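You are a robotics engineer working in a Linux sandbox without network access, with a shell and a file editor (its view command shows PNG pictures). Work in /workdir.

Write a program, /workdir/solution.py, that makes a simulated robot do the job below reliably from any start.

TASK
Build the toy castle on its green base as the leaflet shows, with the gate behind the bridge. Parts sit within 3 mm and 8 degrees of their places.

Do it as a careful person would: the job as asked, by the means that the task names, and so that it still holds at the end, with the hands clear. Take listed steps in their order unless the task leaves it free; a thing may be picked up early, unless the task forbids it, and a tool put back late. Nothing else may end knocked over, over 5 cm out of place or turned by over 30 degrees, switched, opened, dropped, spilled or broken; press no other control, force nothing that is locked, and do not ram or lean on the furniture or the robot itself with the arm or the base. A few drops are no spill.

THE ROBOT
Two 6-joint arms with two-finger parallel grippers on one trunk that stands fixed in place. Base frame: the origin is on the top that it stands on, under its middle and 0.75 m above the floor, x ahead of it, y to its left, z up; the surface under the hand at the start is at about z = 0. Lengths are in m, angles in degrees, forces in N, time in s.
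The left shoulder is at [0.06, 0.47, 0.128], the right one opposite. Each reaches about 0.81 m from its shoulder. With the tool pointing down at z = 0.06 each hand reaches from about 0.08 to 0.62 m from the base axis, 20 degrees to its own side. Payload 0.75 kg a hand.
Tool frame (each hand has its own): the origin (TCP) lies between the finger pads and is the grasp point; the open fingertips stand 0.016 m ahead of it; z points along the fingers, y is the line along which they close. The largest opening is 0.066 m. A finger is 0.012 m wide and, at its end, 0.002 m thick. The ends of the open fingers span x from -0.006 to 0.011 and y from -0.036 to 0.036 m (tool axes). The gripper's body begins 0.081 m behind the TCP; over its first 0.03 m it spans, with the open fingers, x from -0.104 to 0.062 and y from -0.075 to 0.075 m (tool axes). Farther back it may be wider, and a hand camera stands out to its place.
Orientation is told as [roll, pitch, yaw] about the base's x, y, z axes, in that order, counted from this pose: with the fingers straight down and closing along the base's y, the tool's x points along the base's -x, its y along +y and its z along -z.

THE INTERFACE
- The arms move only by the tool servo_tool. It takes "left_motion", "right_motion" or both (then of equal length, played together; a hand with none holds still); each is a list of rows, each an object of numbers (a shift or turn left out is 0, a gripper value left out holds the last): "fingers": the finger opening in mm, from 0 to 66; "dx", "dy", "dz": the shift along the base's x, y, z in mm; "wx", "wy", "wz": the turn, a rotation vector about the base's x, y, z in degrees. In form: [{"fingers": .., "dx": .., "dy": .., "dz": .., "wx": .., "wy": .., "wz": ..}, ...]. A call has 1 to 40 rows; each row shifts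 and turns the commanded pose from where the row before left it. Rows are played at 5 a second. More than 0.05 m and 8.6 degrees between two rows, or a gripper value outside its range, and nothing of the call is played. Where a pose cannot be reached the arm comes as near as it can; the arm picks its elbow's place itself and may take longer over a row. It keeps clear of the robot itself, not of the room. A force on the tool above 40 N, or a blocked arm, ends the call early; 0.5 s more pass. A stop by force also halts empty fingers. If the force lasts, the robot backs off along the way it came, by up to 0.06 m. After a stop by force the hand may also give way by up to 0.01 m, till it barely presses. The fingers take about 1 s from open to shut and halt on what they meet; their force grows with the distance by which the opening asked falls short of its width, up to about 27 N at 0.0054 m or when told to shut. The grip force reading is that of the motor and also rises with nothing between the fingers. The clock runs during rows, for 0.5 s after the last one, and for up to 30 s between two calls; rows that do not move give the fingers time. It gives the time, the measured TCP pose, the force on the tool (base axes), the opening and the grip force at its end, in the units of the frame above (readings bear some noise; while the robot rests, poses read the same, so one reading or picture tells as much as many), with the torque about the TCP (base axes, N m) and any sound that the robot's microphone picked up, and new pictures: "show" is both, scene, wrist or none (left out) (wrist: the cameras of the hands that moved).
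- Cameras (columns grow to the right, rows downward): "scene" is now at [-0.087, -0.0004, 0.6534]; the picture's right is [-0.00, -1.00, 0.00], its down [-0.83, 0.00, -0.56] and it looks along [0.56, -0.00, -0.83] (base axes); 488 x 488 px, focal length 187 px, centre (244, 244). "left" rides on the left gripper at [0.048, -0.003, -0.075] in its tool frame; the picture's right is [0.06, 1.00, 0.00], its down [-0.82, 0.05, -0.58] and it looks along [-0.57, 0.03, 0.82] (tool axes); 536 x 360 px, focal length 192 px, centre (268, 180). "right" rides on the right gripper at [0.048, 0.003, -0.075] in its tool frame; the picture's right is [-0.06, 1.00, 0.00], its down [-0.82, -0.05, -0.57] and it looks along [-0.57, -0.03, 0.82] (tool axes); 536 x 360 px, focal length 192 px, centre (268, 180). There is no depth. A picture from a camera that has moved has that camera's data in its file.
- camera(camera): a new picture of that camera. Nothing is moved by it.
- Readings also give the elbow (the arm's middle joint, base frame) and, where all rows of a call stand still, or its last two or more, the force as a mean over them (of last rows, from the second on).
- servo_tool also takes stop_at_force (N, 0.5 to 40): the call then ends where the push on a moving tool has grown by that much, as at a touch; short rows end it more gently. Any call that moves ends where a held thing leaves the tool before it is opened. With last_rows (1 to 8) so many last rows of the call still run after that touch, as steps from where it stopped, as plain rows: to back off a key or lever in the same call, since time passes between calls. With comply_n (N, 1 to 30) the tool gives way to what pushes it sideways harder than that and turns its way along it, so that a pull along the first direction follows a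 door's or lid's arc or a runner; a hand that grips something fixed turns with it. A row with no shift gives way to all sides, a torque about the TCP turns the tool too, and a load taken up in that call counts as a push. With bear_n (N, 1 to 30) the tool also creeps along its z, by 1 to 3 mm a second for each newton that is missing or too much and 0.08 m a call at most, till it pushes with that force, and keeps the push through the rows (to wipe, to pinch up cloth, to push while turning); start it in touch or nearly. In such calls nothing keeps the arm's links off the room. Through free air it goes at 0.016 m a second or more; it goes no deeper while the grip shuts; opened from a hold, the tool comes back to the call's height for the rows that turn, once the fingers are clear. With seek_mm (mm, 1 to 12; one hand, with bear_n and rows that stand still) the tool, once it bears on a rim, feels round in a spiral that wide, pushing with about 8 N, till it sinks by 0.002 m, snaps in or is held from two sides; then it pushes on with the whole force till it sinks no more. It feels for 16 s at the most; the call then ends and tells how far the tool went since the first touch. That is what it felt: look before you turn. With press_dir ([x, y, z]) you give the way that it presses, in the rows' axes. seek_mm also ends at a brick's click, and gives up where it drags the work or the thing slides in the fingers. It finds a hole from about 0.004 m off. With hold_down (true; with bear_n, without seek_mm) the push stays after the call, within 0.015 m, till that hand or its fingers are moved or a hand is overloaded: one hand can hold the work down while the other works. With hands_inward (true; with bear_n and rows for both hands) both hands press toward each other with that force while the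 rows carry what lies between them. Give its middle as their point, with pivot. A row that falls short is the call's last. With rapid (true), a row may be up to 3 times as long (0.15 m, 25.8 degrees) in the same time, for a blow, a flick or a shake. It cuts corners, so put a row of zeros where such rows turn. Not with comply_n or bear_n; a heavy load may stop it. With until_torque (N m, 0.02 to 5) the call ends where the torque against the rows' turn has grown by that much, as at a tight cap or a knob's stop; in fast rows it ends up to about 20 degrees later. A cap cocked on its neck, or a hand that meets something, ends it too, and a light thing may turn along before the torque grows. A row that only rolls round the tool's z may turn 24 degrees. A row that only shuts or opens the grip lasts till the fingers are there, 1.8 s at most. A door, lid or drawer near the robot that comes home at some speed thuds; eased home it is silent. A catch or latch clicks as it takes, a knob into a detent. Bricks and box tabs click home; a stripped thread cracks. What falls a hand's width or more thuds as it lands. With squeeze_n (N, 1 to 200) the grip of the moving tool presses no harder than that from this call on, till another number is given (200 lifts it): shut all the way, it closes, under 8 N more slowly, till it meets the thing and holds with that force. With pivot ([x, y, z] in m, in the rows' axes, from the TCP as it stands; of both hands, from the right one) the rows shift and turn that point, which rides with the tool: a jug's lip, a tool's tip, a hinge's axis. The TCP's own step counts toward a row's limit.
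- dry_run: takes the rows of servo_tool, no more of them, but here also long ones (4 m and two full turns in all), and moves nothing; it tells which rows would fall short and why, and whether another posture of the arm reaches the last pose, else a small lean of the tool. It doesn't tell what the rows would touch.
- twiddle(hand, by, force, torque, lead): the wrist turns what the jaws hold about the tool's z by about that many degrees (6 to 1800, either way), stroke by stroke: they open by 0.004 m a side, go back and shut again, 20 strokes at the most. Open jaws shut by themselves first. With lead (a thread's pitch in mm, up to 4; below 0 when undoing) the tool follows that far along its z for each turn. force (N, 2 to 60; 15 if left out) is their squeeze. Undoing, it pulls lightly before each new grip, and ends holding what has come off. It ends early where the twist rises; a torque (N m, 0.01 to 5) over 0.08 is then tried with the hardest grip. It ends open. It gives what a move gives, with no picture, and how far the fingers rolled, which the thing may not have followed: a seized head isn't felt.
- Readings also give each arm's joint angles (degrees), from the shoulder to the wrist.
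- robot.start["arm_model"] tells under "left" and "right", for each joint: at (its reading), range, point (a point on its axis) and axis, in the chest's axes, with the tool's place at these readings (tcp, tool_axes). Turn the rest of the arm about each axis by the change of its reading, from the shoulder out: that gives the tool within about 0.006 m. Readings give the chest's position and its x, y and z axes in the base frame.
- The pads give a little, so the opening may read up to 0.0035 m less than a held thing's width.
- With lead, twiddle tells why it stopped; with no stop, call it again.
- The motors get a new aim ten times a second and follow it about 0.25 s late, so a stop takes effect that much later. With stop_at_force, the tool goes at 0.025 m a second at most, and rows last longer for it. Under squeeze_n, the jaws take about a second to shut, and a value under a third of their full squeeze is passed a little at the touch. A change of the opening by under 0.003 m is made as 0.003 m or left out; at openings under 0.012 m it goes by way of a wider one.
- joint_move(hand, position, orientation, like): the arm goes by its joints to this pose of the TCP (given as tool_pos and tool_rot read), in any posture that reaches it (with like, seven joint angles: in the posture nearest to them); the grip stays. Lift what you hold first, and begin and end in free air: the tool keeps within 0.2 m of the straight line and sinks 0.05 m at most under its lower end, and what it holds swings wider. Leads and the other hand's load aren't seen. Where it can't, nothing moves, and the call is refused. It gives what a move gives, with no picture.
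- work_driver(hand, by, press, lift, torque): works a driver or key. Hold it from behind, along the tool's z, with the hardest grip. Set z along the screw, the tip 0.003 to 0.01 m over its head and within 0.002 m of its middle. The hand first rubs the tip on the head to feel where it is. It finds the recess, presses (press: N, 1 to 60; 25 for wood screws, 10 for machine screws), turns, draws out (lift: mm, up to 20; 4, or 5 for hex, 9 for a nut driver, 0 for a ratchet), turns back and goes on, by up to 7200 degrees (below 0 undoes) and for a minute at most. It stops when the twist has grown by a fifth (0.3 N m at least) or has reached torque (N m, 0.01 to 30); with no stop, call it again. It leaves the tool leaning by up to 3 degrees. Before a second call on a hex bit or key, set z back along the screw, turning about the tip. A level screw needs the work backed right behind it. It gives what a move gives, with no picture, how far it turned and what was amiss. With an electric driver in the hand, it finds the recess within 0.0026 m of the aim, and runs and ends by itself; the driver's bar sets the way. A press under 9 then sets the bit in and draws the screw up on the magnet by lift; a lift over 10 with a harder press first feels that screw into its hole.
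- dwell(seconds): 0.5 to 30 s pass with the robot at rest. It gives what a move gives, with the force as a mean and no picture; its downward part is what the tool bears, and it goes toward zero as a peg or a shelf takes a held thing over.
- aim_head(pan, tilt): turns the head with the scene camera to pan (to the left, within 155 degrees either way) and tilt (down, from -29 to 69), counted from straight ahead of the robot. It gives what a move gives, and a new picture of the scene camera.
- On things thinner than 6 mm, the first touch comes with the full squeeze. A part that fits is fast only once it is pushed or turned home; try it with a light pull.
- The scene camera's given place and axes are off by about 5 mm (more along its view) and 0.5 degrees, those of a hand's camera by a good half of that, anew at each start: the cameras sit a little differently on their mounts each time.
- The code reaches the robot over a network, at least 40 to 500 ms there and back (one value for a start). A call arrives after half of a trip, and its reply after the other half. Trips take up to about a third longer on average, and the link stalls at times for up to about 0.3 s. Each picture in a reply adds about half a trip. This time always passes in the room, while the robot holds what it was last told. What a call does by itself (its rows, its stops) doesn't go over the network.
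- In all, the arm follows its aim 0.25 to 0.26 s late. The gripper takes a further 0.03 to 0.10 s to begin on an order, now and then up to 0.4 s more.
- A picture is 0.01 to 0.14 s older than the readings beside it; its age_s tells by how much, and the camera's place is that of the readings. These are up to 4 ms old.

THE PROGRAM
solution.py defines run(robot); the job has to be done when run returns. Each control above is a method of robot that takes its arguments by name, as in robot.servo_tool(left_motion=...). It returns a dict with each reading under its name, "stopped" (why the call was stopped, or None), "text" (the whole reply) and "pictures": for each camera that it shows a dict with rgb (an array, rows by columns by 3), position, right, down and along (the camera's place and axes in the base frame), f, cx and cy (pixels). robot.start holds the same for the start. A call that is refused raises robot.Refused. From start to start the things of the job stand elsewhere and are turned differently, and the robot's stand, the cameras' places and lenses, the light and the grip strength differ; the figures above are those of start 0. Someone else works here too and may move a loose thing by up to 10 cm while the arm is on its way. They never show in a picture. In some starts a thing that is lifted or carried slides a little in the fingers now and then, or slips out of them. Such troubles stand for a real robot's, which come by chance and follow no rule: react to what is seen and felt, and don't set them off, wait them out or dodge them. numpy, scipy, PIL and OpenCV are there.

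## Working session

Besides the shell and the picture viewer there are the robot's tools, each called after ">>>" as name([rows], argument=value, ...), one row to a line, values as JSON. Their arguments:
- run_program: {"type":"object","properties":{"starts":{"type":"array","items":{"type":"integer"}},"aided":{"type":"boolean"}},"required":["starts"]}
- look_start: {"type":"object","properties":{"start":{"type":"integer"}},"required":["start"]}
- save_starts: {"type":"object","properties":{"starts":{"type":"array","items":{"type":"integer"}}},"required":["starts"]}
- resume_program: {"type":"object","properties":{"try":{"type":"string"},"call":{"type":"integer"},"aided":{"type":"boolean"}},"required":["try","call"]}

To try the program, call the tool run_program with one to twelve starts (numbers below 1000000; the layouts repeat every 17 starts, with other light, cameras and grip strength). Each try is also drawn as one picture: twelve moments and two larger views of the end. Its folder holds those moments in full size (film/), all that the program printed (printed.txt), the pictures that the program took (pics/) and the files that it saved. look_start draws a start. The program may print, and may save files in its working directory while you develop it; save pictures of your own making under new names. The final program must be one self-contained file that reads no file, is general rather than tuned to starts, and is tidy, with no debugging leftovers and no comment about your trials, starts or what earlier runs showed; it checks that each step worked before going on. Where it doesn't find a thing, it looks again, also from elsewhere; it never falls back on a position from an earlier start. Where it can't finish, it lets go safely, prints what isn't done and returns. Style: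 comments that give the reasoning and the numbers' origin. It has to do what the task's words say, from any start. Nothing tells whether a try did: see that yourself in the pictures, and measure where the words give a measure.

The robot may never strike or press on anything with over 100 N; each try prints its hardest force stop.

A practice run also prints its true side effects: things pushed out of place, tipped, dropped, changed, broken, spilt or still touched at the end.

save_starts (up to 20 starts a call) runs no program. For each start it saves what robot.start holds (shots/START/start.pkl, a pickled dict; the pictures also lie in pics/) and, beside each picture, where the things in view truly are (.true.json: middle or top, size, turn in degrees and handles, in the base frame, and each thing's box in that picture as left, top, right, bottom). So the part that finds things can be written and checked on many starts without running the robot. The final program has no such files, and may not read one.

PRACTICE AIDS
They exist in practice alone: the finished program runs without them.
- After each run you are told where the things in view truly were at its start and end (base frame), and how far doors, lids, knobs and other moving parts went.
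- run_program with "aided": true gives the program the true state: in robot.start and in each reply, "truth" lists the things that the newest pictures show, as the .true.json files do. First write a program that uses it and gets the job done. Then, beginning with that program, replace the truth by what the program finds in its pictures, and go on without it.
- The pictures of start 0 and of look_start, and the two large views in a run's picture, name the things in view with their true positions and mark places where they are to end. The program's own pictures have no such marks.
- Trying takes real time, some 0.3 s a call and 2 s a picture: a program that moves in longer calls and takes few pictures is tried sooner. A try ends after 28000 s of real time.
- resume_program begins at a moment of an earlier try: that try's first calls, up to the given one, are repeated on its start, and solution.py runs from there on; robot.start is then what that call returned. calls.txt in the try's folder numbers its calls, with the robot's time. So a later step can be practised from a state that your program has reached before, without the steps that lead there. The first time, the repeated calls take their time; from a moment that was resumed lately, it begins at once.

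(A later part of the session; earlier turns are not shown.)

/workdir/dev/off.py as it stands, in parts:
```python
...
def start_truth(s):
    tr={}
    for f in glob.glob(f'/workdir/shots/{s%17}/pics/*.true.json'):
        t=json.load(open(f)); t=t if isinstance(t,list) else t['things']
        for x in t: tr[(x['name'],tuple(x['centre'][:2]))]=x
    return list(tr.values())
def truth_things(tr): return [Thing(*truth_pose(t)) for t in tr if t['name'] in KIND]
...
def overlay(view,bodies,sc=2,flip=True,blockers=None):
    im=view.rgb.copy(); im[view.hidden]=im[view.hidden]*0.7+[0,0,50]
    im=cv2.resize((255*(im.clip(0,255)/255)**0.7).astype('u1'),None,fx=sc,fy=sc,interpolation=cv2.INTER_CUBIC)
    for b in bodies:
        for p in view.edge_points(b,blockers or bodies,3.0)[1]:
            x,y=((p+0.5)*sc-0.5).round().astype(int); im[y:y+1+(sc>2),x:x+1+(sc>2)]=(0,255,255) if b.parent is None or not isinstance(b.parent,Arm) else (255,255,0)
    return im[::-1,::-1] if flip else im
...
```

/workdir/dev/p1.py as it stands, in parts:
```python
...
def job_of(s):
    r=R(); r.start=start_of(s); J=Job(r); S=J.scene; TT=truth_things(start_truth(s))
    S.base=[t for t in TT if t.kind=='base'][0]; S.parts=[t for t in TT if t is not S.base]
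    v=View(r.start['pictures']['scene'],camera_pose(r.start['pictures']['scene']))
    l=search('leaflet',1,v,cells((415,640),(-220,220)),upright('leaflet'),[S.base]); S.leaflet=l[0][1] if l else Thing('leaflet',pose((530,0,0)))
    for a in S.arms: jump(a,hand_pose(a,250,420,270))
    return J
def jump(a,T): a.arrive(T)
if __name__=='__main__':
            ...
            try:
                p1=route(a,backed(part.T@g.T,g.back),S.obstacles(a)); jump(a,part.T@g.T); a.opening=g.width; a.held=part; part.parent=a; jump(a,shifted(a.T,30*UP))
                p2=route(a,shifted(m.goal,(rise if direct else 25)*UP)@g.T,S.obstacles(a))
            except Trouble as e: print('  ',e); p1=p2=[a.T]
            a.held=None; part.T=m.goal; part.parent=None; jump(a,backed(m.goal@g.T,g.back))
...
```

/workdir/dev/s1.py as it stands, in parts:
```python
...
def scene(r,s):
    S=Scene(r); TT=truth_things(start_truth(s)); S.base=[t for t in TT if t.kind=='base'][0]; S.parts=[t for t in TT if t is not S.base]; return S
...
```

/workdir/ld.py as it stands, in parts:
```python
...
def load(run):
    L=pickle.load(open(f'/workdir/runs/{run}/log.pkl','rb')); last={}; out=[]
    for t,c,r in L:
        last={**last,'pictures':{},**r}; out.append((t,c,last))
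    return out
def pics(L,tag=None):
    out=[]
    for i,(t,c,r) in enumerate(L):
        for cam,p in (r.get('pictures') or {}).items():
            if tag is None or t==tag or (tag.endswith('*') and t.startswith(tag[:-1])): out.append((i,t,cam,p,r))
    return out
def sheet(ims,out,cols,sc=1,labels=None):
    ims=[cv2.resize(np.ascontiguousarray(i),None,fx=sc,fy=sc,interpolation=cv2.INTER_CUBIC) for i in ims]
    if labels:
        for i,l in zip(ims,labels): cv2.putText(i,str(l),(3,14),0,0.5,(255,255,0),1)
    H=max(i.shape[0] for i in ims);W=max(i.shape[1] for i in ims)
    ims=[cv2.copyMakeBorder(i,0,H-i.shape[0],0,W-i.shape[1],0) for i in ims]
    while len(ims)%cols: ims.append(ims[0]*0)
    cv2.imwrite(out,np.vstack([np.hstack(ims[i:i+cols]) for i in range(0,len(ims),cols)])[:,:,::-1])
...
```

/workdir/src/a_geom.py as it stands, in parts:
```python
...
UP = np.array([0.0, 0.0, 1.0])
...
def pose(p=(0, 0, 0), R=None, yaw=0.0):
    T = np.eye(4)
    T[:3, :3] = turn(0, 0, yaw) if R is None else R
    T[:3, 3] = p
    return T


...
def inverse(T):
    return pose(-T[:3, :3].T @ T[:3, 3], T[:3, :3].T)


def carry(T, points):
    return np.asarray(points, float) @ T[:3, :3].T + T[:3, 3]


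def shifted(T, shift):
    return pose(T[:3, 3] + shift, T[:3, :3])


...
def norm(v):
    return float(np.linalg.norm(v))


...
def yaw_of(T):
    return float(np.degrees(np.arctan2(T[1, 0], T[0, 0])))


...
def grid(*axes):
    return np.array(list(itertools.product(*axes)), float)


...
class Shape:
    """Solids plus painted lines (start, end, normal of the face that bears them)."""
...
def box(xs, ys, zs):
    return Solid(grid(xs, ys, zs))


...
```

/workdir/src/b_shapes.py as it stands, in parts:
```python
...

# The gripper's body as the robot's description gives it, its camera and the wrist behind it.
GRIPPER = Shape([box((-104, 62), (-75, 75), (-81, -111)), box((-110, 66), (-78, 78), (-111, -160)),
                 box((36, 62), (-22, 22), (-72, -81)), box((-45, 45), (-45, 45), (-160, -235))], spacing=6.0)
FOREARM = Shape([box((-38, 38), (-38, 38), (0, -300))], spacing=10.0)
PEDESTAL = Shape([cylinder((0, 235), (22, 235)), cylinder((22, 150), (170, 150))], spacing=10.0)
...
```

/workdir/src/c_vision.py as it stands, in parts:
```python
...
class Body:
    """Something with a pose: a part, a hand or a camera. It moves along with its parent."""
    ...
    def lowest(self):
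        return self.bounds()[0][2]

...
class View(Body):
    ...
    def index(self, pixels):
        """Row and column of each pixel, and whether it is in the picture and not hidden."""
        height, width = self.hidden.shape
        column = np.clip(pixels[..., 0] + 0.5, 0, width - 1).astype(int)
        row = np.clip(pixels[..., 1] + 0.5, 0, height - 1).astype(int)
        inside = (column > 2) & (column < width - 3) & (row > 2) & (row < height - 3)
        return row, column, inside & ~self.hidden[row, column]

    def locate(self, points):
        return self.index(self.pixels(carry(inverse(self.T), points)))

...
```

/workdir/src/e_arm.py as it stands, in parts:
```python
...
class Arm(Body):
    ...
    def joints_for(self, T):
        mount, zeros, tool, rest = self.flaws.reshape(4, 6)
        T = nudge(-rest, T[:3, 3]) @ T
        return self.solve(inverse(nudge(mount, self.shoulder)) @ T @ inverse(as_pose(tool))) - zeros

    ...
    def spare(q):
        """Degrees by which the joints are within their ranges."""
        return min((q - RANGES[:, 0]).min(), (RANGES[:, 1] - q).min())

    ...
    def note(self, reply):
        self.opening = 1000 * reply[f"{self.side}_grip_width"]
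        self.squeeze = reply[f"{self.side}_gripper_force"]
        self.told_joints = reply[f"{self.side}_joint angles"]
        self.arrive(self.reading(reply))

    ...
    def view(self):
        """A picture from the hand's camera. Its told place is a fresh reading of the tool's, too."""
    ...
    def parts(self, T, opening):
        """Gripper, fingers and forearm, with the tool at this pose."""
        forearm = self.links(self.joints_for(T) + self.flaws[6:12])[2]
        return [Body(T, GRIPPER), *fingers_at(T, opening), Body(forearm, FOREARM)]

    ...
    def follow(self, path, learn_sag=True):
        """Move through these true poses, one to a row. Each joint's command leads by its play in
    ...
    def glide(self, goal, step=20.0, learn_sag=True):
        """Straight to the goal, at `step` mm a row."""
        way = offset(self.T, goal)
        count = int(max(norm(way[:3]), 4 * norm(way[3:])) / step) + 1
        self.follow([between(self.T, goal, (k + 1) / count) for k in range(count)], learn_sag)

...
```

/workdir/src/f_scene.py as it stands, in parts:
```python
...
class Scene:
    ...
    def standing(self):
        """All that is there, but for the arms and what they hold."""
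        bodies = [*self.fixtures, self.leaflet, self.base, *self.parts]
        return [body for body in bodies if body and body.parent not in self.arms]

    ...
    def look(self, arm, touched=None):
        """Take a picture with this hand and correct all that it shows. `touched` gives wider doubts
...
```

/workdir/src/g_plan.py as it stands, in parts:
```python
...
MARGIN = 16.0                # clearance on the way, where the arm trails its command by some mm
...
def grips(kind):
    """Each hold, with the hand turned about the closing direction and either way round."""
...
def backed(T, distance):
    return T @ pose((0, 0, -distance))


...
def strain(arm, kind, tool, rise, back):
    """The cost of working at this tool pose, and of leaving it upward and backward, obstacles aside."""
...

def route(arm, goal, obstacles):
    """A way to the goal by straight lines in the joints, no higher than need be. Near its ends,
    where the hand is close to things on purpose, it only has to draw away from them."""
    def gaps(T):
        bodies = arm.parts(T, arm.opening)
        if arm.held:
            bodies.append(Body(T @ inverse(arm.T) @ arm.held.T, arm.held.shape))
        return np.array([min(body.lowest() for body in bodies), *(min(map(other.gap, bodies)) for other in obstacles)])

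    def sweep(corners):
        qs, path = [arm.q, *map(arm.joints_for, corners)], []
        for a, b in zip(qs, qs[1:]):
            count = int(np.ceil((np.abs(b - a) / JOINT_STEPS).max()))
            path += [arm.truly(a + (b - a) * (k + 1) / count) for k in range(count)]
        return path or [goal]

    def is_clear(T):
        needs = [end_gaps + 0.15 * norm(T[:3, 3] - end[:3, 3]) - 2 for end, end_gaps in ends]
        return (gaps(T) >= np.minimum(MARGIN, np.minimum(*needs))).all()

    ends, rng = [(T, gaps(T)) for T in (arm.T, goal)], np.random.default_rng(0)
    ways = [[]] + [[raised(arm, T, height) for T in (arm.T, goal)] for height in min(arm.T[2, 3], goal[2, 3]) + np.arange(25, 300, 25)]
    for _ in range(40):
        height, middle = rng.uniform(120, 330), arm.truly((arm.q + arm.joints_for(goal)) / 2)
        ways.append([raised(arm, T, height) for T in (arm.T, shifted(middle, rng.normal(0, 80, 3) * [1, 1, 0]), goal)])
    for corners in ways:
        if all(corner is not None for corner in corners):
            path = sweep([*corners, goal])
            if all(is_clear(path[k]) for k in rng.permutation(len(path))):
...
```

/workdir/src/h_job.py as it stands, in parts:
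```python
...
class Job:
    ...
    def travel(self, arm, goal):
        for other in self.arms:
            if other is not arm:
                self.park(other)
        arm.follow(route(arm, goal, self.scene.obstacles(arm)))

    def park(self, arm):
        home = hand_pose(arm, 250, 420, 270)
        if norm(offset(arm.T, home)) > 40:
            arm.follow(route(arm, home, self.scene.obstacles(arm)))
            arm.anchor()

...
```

```bash
cd /workdir; cat > tmp/v.py <<'E'
import sys; sys.path.insert(0,'/workdir/dev')
import os; os.environ['TRACE']='0'
from off import *
L=ld.load('004_start1')
class R:
    start=L[0][2]
    def camera(self,camera): return {'pictures':{camera:self.p}}
r=R(); S=Scene(r); ims=[]
for i,t,h,p,rep in ld.pics(L,'keep_shown'):
    for a in S.arms: a.note(rep)
    r.p=p; a=S.arms[h=='right']; o=S.arms[h!='right']; v=a.view(); v.hidden[:]=0
    ims.append(overlay(v,o.parts(o.T,o.opening),1,blockers=[Body(pose((0,0,-900)),GRIPPER)]))
ld.sheet(ims[:6],'/workdir/tmp/a.png',2,1.7)
E
python tmp/v.py; ls runs/004_start1/film
```

```text
00_0s.png
01_24s.png
02_64s.png
03_90s.png
04_144s.png
05_184s.png
06_263s.png
07_334s.png
08_466s.png
09_582s.png
10_763s.png
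11_847s.png
```

View /workdir/tmp/a.png

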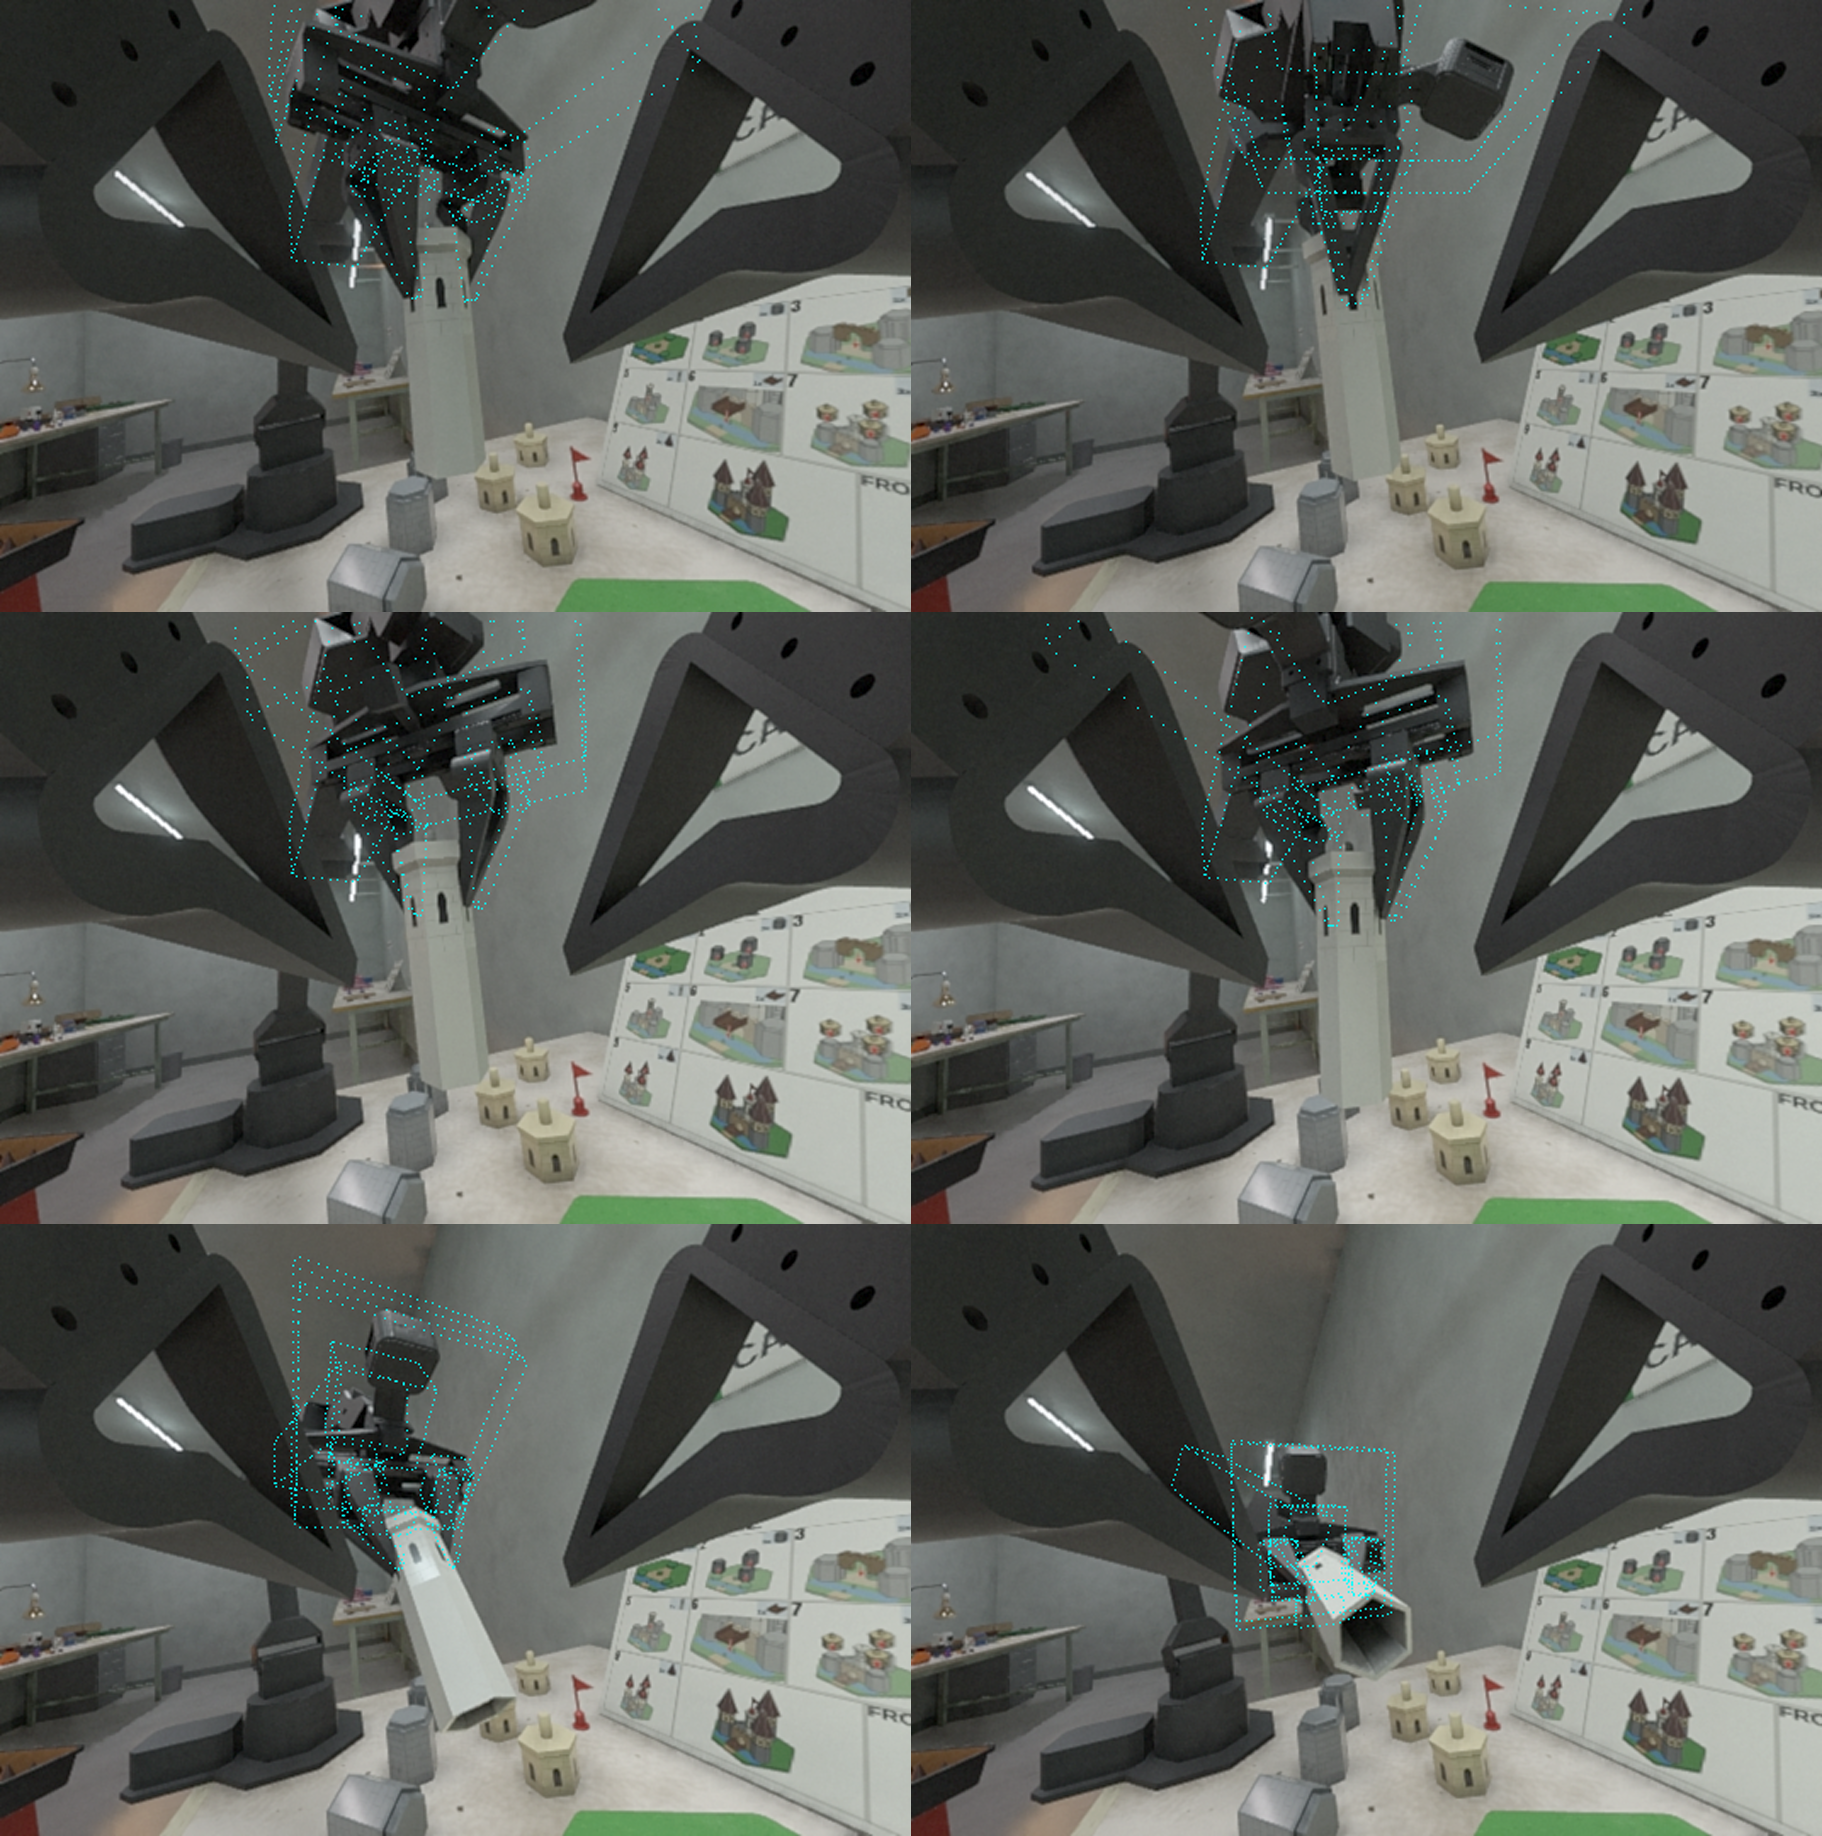

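```bash
cd /workdir; cat > dev/carve.py <<'E'
import sys; sys.path.insert(0,'/workdir/dev')
import os; os.environ['TRACE']='0'
from off import *
L=ld.load('004_start1')
class R:
    start=L[0][2]
    def camera(self,camera): return {'pictures':{camera:self.p}}
r=R(); S=Scene(r); TT=truth_things(start_truth(1)); S.base=[t for t in TT if t.kind=='base'][0]; S.parts=[t for t in TT if t is not S.base and t.kind!='tower']
V=[]
for i,t,h,p,rep in ld.pics(L):
    if h=='scene' or t.endswith('held') or t.endswith('_at'): continue
    for a in S.arms: a.note(rep)
    r.p=p; a=S.arms[h=='right']; o=S.arms[h!='right']
    if t.endswith('shown'):
        v=a.view(); V.append((v,o.T.copy(),o.opening))
    elif t in('base','start') or t.endswith('pre'): S.look(a)
P=grid(np.arange(-120,81,3),np.arange(-90,91,3),np.arange(-240,-40,3)); out=np.zeros(len(P)); cnt=np.zeros(len(P))
ims=[]
for v,T,w in V:
    g=v.smooth.mean(2); bright=cv2.erode((g>82).astype('u1'),np.ones((3,3)))>0
    bright=cv2.morphologyEx(bright.astype('u1'),cv2.MORPH_OPEN,np.ones((5,5)))>0
    row,col,ok=v.locate(carry(T,P)); out+=ok&bright[row,col]; cnt+=ok
keep=(out<=2); n=(67,61,67); K=keep.reshape(n)
pickle.dump((P,keep,V[:0]),open('/workdir/tmp/carve.pkl','wb'))
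zs=np.arange(-240,-40,3); ims=[]; lab=[]
for z in (-57,-69,-75,-81,-87,-93,-102,-111,-123,-135,-147,-159,-174,-189,-204,-219):
    k=np.argmin(abs(zs-z)); im=(255-np.clip(out.reshape(n)[:,:,k]*40,0,255)).astype('u1'); im=cv2.cvtColor(cv2.resize(im,None,fx=6,fy=6,interpolation=cv2.INTER_NEAREST),cv2.COLOR_GRAY2RGB)
    for x in range(-100,81,20):
        cv2.putText(im,str(x),(2,(x+121)*2+4),0,0.35,(255,0,0),1)
        for y in range(-80,81,20): cv2.circle(im,((y+91)*2,(x+121)*2),2,(255,0,0),-1)
    ims.append(im); lab.append(f'            z {z}')
ld.sheet(ims,'/workdir/tmp/a.png',4,1,lab)
E
python dev/carve.py
```

```text
(no output)
```

View /workdir/tmp/a.png

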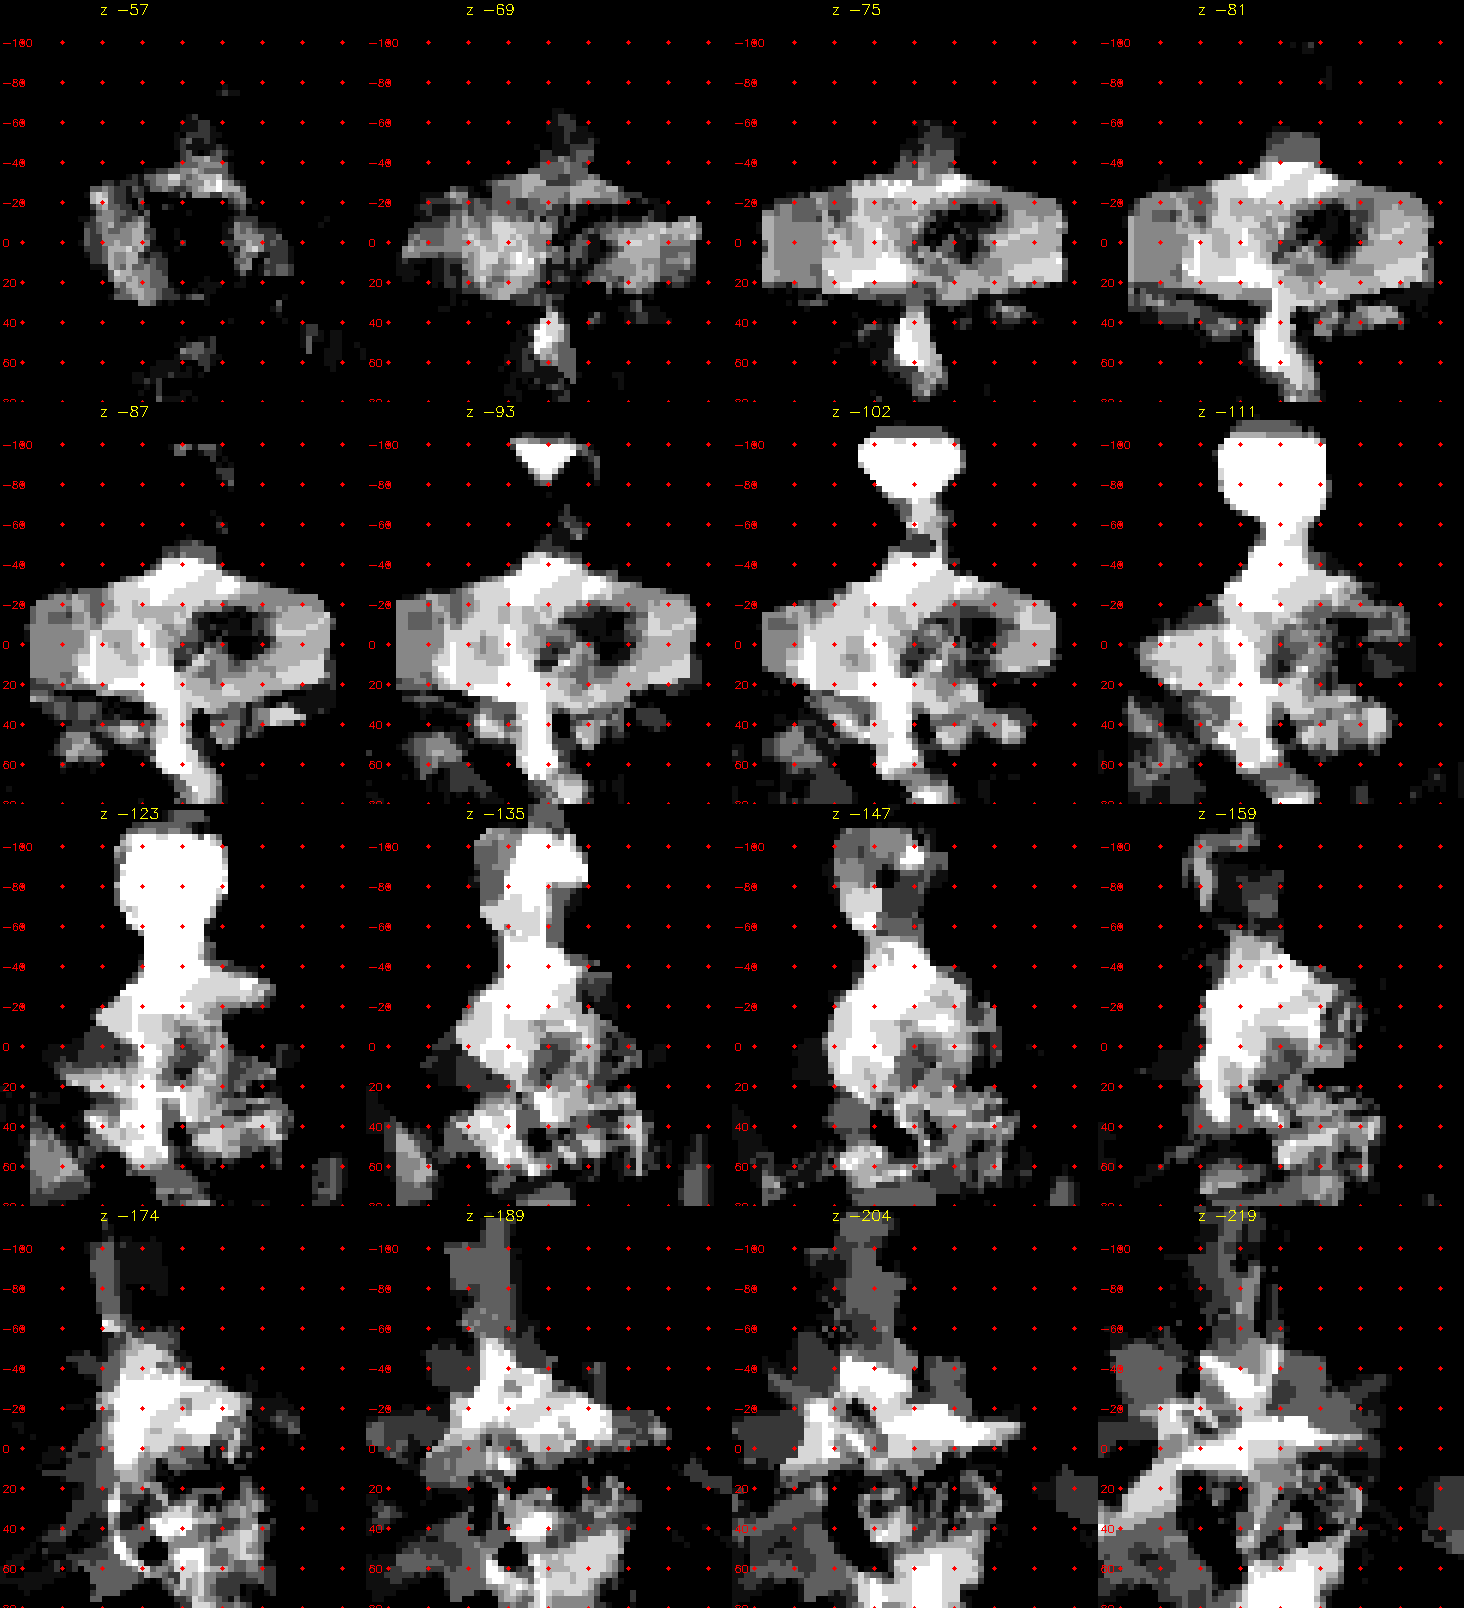

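```bash
cd /workdir; python - <<'E'
s=open('src/b_shapes.py').read()
a=s.index("# The gripper's body as"); b=s.index("FOREARM =")
s=s[:a]+'''# Within its stated bounds the gripper's body is a cross, as the other hand's camera shows: the
# fingers' rail, a camera on either side of it, and the wrist behind.
GRIPPER = Shape([box((-28, 26), (-76, 76), (-73, -112)), box((26, 64), (-17, 17), (-68, -125)),
                 box((-45, -28), (-32, 32), (-76, -112)), box((-106, -28), (-27, 27), (-88, -145)),
                 box((-48, 48), (-42, 42), (-112, -235))], spacing=6.0)
'''+s[b:]
open('src/b_shapes.py','w').write(s)
s=open('src/g_plan.py').read()
s=s.replace('''        needs = [end_gaps + 0.15 * norm(T[:3, 3] - end[:3, 3]) - 2 for end, end_gaps in ends]''','''        needs = [end_gaps + 0.15 * norm(T[:2, 3] - end[:2, 3]) - 3 for end, end_gaps in ends]''')
s=s.replace('''def route(arm, goal, obstacles):''','''def gaps_at(arm, T, obstacles):
    """Clearances of the arm and its load, with the tool at T: to the table and to each obstacle."""
    bodies = arm.parts(T, arm.opening)
    if arm.held:
        bodies.append(Body(T @ inverse(arm.T) @ arm.held.T, arm.held.shape))
    return np.array([min(body.lowest() for body in bodies), *(min(map(other.gap, bodies)) for other in obstacles)])


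def in_the_open(arm, T, obstacles):
    """The lowest pose straight over this one that is well clear of everything, or else the clearest."""
    best = (-np.inf, T)
    for option in (shifted(T, rise * UP) for rise in range(0, 121, 10)):
        if arm.spare(arm.joints_for(option)) < 2 or best[0] >= MARGIN:
            break
        gap = gaps_at(arm, option, obstacles).min()
        best = (gap, option) if gap > best[0] + 1 else best
    return best[1]


def route(arm, goal, obstacles):''')
a=s.index("    def gaps(T):"); b=s.index("    def sweep(")
s=s[:a]+s[b:]
s=s.replace("(gaps(T) >=","(gaps_at(arm, T, obstacles) >=").replace("[(T, gaps(T)) for","[(T, gaps_at(arm, T, obstacles)) for")
open('src/g_plan.py','w').write(s)
s=open('src/h_job.py').read()
s=s.replace('''        arm.follow(route(arm, goal, self.scene.obstacles(arm)))

    def park''','''        self.cross(arm, goal)

    def cross(self, arm, goal):
        """Rise into the open and go over to the goal, or to where it is open above the goal."""
        obstacles = self.scene.obstacles(arm)
        start = in_the_open(arm, arm.T, obstacles)
        if start[2, 3] > arm.T[2, 3]:
            arm.glide(start, 12)
        arm.follow(route(arm, in_the_open(arm, goal, obstacles), obstacles))

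    def park''').replace("            arm.follow(route(arm, home, self.scene.obstacles(arm)))","            self.cross(arm, home)")
open('src/h_job.py','w').write(s)
s=open('dev/p1.py').read()
s=s.replace("p1=route(a,backed(part.T@g.T,g.back),S.obstacles(a))","p1=cross(a,backed(part.T@g.T,g.back),S.obstacles(a))").replace("p2=route(a,","p2=cross(a,")
s=s.replace("def jump(a,T)","def cross(a,g,o):\n    jump(a,in_the_open(a,a.T,o)); return route(a,in_the_open(a,g,o),o)\ndef jump(a,T)")
s=s.replace("print('  ',e)","print('  ',place.kind,a.held,e)")
open('dev/p1.py','w').write(s)
E
(python dev/p1.py 0 1 2 3 4 5 6 7 8 > tmp/p1a.txt 2>&1 &) ; OMP_NUM_THREADS=1 python dev/p1.py 9 10 11 12 13 14 15 16 > tmp/p1b.txt 2>&1; sleep 20; cat tmp/p1a.txt tmp/p1b.txt
```

```text
START 9 cover [('tower', [122.0, 276.0], 1)]
towe/l c0.9 p22 n18,27 z165 t0.4,0.1 | towe/l c1.3 p15 n25,29 z171 t0.1,0.2 | towe/l c0.5 p15 n20,9 z126 t0.1,0.1 | gate/r c0.3 p7 n15,18 z164 t0.4,0.1 | batt/r c0.4 p7 n21,20 z160 t0.4,0.1 | batt~/r c12.3 p30 n19,15 z119 t7.5,0.2 | batt/l c4.1 p30 n24,17 z164 t0.1,0.2 | keep/l c0.2 p15 n14,14 z206 t0.3,0.1 | brid/r c3.0 p22 n16,20 z207 t0.2,0.2 | turr/l c1.8 p22 n16,31 z161 t0.8,0.2 | turr/l c1.4 p22 n28,23 z224 t0.4,0.2 | turr/l c0.6 p15 n33,19 z138 t0.3,0.2 | flag/l c1.8 p15 n17,14 z203 t0.3,0.2 | roof~/r c1.0 p15 n15,36 z93 t9.8,0.1 | roof/l c0.7 p22 n27,21 z285 t0.1,0.3 | roof~/r c4.6 p15 n17,33 z93 t16.4,0.1 | roof/l c4.3 p15 n27,18 z273 t0.1,0.3 | roof/r c0.3 p15 n20,23 z211 t0.1,0.1
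START 10 cover []
   roof None the left arm finds no clear way
towe/l c0.6 p22 n20,32 z170 t0.2,0.2 | towe/l c2.7 p-0 n14,21 z117 t0.1,0.1 | towe/l c6.5 p15 n26,29 z159 t0.1,0.2 | gate/r c0.3 p7 n20,14 z156 t0.1,0.1 | batt/r c0.2 p7 n14,18 z171 t0.1,0.1 | batt~/r c2.7 p7 n18,21 z81 t9.5,0.1 | batt/l c2.3 p22 n26,17 z162 t0.1,0.2 | keep/l c0.2 p15 n8,13 z205 t0.2,0.1 | brid/r c4.4 p22 n23,43 z230 t0.1,0.3 | turr/l c1.3 p22 n19,20 z143 t0.6,0.1 | turr/l c1.3 p22 n29,27 z224 t0.6,0.2 | turr/l c0.8 p15 n21,11 z138 t0.5,0.1 | flag/l c1.9 p15 n17,14 z203 t0.2,0.2 | roof~/r c10.2 p15 n20,26 z93 t8.0,0.1 | roof/l c9.7 p-22 n1,1 z270 t0.2,0.6 | roof/r c3.3 p15 n14,19 z211 t0.2,0.2 | roof/r c0.2 p15 n21,21 z211 t0.1,0.2
START 11 cover []
  FAIL roof
towe/l c1.3 p22 n12,29 z183 t0.2,0.2 | towe/l c1.4 p22 n29,14 z110 t0.2,0.2 | towe/l c6.4 p15 n24,32 z197 t0.1,0.2 | gate/r c0.4 p7 n18,18 z162 t0.1,0.2 | batt/r c0.4 p7 n17,20 z166 t0.2,0.1 | batt~/r c3.8 p15 n20,22 z109 t8.6,0.2 | batt/l c2.9 p22 n26,16 z160 t0.1,0.2 | keep/l c0.3 p15 n7,14 z209 t0.2,0.1 | brid/r c3.0 p22 n19,19 z205 t0.2,0.2 | turr/l c3.3 p38 n18,32 z235 t0.6,0.2 | turr/l c2.0 p30 n18,34 z210 t0.3,0.2 | turr/l c0.6 p15 n33,19 z138 t0.3,0.2 | flag/l c2.0 p15 n14,10 z203 t0.1,0.1 | roof~/r c1.0 p15 n14,34 z93 t6.9,0.1 | roof/l c0.8 p22 n23,23 z284 t0.1,0.2 | roof/r c0.2 p22 n14,18 z211 t0.1,0.2
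START 12 cover []
  none flag
towe/l c0.8 p15 n11,25 z174 t0.2,0.1 | towe/l c1.0 p15 n23,29 z192 t0.1,0.2 | towe/l c0.5 p15 n20,8 z104 t0.1,0.1 | gate/r c0.3 p7 n21,15 z157 t0.1,0.1 | batt/r c0.3 p7 n16,19 z164 t0.1,0.1 | batt~/r c2.8 p7 n21,19 z82 t10.7,0.1 | batt/l c2.3 p22 n26,17 z161 t0.1,0.2 | keep/l c0.2 p15 n7,12 z204 t0.1,0.1 | brid/r c3.0 p22 n22,41 z230 t0.2,0.3 | turr/l c1.6 p22 n15,30 z161 t0.7,0.2 | turr/l c1.4 p22 n27,24 z213 t0.4,0.2 | turr/l c0.6 p15 n34,20 z138 t0.4,0.2 | roof/r c0.8 p22 n14,21 z227 t0.1,0.1 | roof/r c0.5 p22 n16,20 z211 t0.1,0.1 | roof/r c0.2 p15 n13,18 z211 t0.1,0.1
START 13 cover [('battlement', [119.0, -296.0], 1)]
  FAIL roof
towe/l c1.0 p22 n19,28 z171 t0.2,0.2 | towe/l c5.0 p-15 n14,18 z104 t0.1,0.2 | towe/l c6.5 p22 n35,32 z176 t0.1,0.2 | gate/r c0.5 p7 n17,19 z156 t0.1,0.1 | batt/r c1.0 p7 n24,27 z184 t0.2,0.2 | batt~/r c2.6 p7 n21,21 z91 t9.4,0.1 | batt/l c2.0 p22 n25,15 z161 t0.1,0.2 | keep/l c0.2 p15 n8,13 z206 t0.1,0.1 | brid/r c3.0 p22 n16,20 z207 t0.1,0.1 | turr/l c3.7 p38 n20,33 z160 t0.5,0.2 | turr/l c2.2 p30 n22,33 z214 t0.3,0.2 | turr/l c0.6 p15 n20,20 z138 t0.3,0.2 | flag/l c2.1 p15 n10,17 z203 t0.1,0.1 | roof~/r c1.0 p15 n13,27 z93 t6.1,0.1 | roof/l c0.7 p22 n23,22 z283 t0.1,0.2 | roof/r c0.3 p15 n20,22 z211 t0.1,0.2
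START 14 cover [('tower', [140.0, 136.0], 1), ('battlement', [97.0, -224.0], 1)]
  none flag
towe/l c1.3 p22 n11,28 z157 t0.2,0.1 | towe/l c1.4 p22 n29,13 z104 t0.1,0.2 | towe/l c0.6 p15 n22,23 z159 t0.1,0.2 | gate/r c0.4 p7 n16,18 z164 t0.1,0.1 | batt/r c0.5 p7 n19,22 z162 t0.1,0.2 | batt~/r c5.7 p15 n23,20 z110 t10.1,0.2 | batt/l c3.9 p30 n24,21 z161 t0.1,0.2 | keep/l c0.2 p22 n17,15 z204 t0.1,0.2 | brid/r c3.1 p22 n16,20 z206 t0.2,0.2 | turr/l c3.9 p38 n18,36 z235 t0.5,0.2 | turr/l c2.2 p30 n33,24 z220 t0.3,0.3 | turr/l c0.9 p15 n32,21 z138 t0.2,0.2 | roof/r c1.3 p22 n15,22 z226 t0.1,0.2 | roof/r c1.4 p22 n18,24 z211 t0.1,0.2 | roof/r c0.3 p15 n20,19 z211 t0.1,0.1
START 15 cover []
towe/l c1.2 p22 n16,25 z166 t0.2,0.2 | towe/l c2.5 p7 n25,36 z217 t0.1,0.2 | towe/l c0.5 p15 n24,8 z104 t0.1,0.1 | gate/r c0.3 p7 n17,15 z157 t0.1,0.2 | batt/r c0.4 p7 n18,21 z160 t0.2,0.1 | batt~/r c4.6 p7 n21,39 z160 t10.5,0.2 | batt/l c4.2 p30 n25,17 z165 t0.1,0.2 | keep/l c0.2 p15 n7,12 z205 t0.1,0.1 | brid/r c3.2 p22 n25,40 z230 t0.2,0.3 | turr/l c1.9 p30 n18,19 z137 t0.7,0.2 | turr/l c1.7 p22 n30,23 z222 t0.5,0.3 | turr/l c0.6 p15 n33,20 z138 t0.3,0.2 | flag/l c1.9 p15 n16,14 z203 t0.2,0.1 | roof~/r c10.5 p15 n13,11 z93 t3.6,0.1 | roof/l c10.1 p-22 n28,22 z277 t0.2,0.3 | roof~/r c14.3 p15 n15,11 z72 t15.1,0.1 | roof/l c13.9 p-22 n28,17 z271 t0.1,0.3 | roof/r c0.2 p15 n18,23 z211 t0.1,0.2
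START 16 cover []
towe/l c1.1 p22 n17,28 z177 t0.2,0.2 | towe/l c1.5 p15 n27,31 z180 t0.1,0.2 | towe/l c0.5 p15 n22,9 z105 t0.1,0.1 | gate/r c0.3 p7 n17,14 z156 t0.1,0.1 | batt/r c0.4 p7 n21,20 z157 t0.1,0.1 | batt~/r c6.0 p22 n25,27 z176 t7.9,0.2 | batt/l c4.1 p30 n24,16 z163 t0.1,0.2 | keep/l c0.2 p22 n7,12 z204 t0.1,0.1 | brid/r c3.0 p22 n17,21 z206 t0.2,0.2 | turr/l c2.5 p30 n15,28 z160 t0.8,0.2 | turr/l c1.6 p22 n31,21 z219 t0.5,0.3 | turr/l c0.7 p15 n34,20 z138 t0.4,0.2 | flag/l c1.9 p15 n14,12 z203 t0.2,0.2 | roof~/r c1.0 p15 n16,38 z118 t9.2,0.2 | roof/l c0.7 p22 n23,21 z284 t0.1,0.2 | roof~/r c6.1 p15 n14,11 z73 t17.6,0.1 | roof/l c5.8 p15 n27,20 z273 t0.1,0.3 | roof/r c0.2 p15 n18,24 z211 t0.1,0.2
```

```bash
cd /workdir; cat tmp/p1a.txt | cut -c1-260; cat > tmp/v.py <<'E'
import sys; sys.path.insert(0,'/workdir/dev')
from p1 import *
for s in (10,11,13):
    J=job_of(s); S=J.scene; a=S.arms[0]
    for part in S.parts:
        if part.kind!='tower': continue
        print(s,part.T[:2,3].round(),round(yaw_of(part.T)))
        if part.T[0,3]>160: continue
        for g in grips('tower'):
            T=part.T@g.T
            if g.cost or T[2,2]>-0.8 or round(np.degrees(np.arcsin(-T[2,0]))*2)%30: continue
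            ob=[b for b in S.standing() if b is not part]; B=a.parts(T,66)
            gs=np.array([[b.gap(o) for o in ob] for b in B]); i,j=np.unravel_index(gs.argmin(),gs.shape)
            print('   pitch',round(np.degrees(np.arcsin(-T[2,0]))),a.joints_for(T).round(),round(strain(a,'tower',T,30,g.back),1),gs.min().round(),i,getattr(ob[j],'kind',j))
E
python tmp/v.py
```

```text
START 0 cover [('tower', [128.0, 287.0], 1)]
  none flag
towe/l c0.7 p22 n18,31 z209 t0.5,0.2 | towe/l c1.0 p22 n21,24 z119 t0.1,0.1 | towe/l c0.4 p15 n18,8 z104 t0.1,0.1 | gate/r c0.3 p7 n18,17 z164 t0.4,0.1 | batt/r c0.3 p7 n16,18 z163 t0.4,0.1 | batt~/r c4.5 p7 n19,23 z82 t7.2,0.1 | batt/l c4.0 p30 n24,22 z162 t0
START 1 cover [('roof', [448.0, -309.0], 1)]
  FAIL roof
towe/l c1.0 p22 n16,27 z168 t0.2,0.2 | towe/l c1.4 p22 n25,30 z188 t0.1,0.2 | towe/l c0.5 p15 n21,10 z105 t0.1,0.1 | gate/r c0.3 p7 n13,16 z161 t0.1,0.1 | batt/r c0.5 p7 n19,21 z163 t0.1,0.1 | batt~/r c9.0 p30 n19,34 z130 t8.7,0.2 | batt/l c4.0 p30 n24,15 z162
START 2 cover []
  none flag
towe/l c1.4 p22 n19,30 z179 t0.2,0.2 | towe/l c2.6 p22 n31,29 z170 t0.2,0.2 | towe/l c0.4 p15 n21,9 z104 t0.1,0.1 | gate/r c0.4 p7 n19,13 z155 t0.1,0.2 | batt/r c0.5 p15 n22,20 z177 t0.1,0.2 | batt~/r c2.9 p-0 n19,8 z85 t6.0,0.1 | batt/l c2.3 p22 n26,14 z158 t
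START 3 cover []
towe/l c0.7 p22 n21,31 z135 t0.2,0.2 | towe/l c1.2 p15 n25,29 z169 t0.1,0.2 | towe/l c0.7 p15 n28,23 z141 t0.1,0.2 | gate/r c0.3 p7 n17,14 z156 t0.1,0.1 | batt/r c0.4 p7 n18,20 z170 t0.2,0.2 | batt~/r c8.8 p38 n26,43 z150 t9.5,0.3 | batt/l c4.1 p30 n24,16 z164
START 4 cover [('battlement', [114.0, -302.0], 1)]
   roof <c_vision.Thing object at 0x7fbefe302210> the left arm finds no clear way
towe/l c0.8 p22 n19,28 z162 t0.2,0.1 | towe/l c1.3 p15 n26,26 z157 t0.1,0.2 | towe/l c0.5 p15 n20,8 z104 t0.1,0.1 | gate/r c0.2 p7 n18,14 z156 t0.1,0.1 | batt/r c0.3 p7 n16,18 z163 t0.1,0.1 | batt~/r c2.7 p-0 n20,8 z85 t7.2,0.1 | batt/l c2.0 p22 n25,17 z163 t0
START 5 cover [('roof', [436.0, -295.0], 1)]
   roof <c_vision.Thing object at 0x7fbefe303c80> the left arm finds no clear way
towe/l c1.0 p22 n17,27 z169 t0.2,0.1 | towe/l c1.4 p15 n24,29 z167 t0.1,0.2 | towe/l c0.5 p15 n21,8 z104 t0.1,0.1 | gate/r c0.3 p7 n19,17 z160 t0.1,0.1 | batt/r c0.5 p7 n19,22 z154 t0.1,0.1 | batt~/r c4.4 p7 n20,7 z83 t8.3,0.1 | batt/l c3.9 p30 n24,21 z161 t0.
START 6 cover [('battlement', [99.0, -241.0], 1)]
  none flag
towe/l c0.9 p22 n16,26 z159 t0.2,0.2 | towe/l c1.5 p22 n26,29 z161 t0.1,0.2 | towe/l c0.5 p15 n20,9 z105 t0.1,0.1 | gate/r c0.4 p7 n15,20 z159 t0.1,0.1 | batt/r c0.6 p7 n20,23 z157 t0.1,0.1 | batt~/r c2.8 p-0 n23,9 z93 t9.6,0.1 | batt/l c2.0 p22 n25,16 z162 t0
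START 7 cover []
  FAIL roof
towe/l c1.1 p22 n15,27 z184 t0.2,0.1 | towe/l c1.2 p22 n24,29 z190 t0.1,0.1 | towe/l c0.4 p15 n17,8 z104 t0.1,0.1 | gate/r c0.4 p7 n18,17 z161 t0.1,0.1 | batt/r c0.4 p7 n16,19 z152 t0.1,0.1 | batt~/r c2.7 p-0 n21,16 z85 t11.2,0.1 | batt/l c2.0 p22 n25,16 z161 
START 8 cover []
towe/l c0.8 p22 n18,28 z158 t0.2,0.2 | towe/l c2.9 p7 n26,33 z217 t0.1,0.2 | towe/l c0.5 p15 n24,8 z105 t0.1,0.1 | gate/r c0.3 p7 n18,16 z159 t0.1,0.1 | batt/r c0.5 p7 n20,22 z166 t0.1,0.1 | batt~/r c5.6 p22 n18,33 z111 t8.6,0.2 | batt/l c4.0 p30 n24,17 z164 t
10 [223. 216.] -52
10 [222. 300.] 26
10 [213. 414.] 147
11 [161. 119.] -35
11 [173. 271.] 80
11 [255. 437.] 177
13 [175. 195.] -55
13 [140. 305.] 25
   pitch 30 [ -94.   -1.  135.   29.   65. -136.] 0.6 25.0 0 0
   pitch 15 [ -80.   -9.  136.   17.   58. -115.] 0.5 25.0 0 0
   pitch 0 [-63. -12. 137.   0.  55. -88.] 1.0 25.0 0 0
   pitch -15 [-46.  -8. 136. -17.  58. -62.] 2.4 25.0 0 0
   pitch -30 [-33.   0. 134. -28.  65. -42.] 4.4 10.0 0 turret
   pitch 30 [-35.  -1. 134. -28.  66. 137.] 0.6 25.0 0 0
   pitch 15 [-48.  -9. 136. -17.  58. 117.] 0.5 25.0 0 0
   pitch 0 [-65. -12. 137.   0.  55.  90.] 1.0 25.0 0 0
   pitch -15 [-82.  -9. 136.  17.  58.  63.] 2.4 25.0 0 0
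   pitch -30 [-95.  -0. 135.  28.  65.  43.] 4.5 25.0 0 0
13 [212. 434.] 173
```

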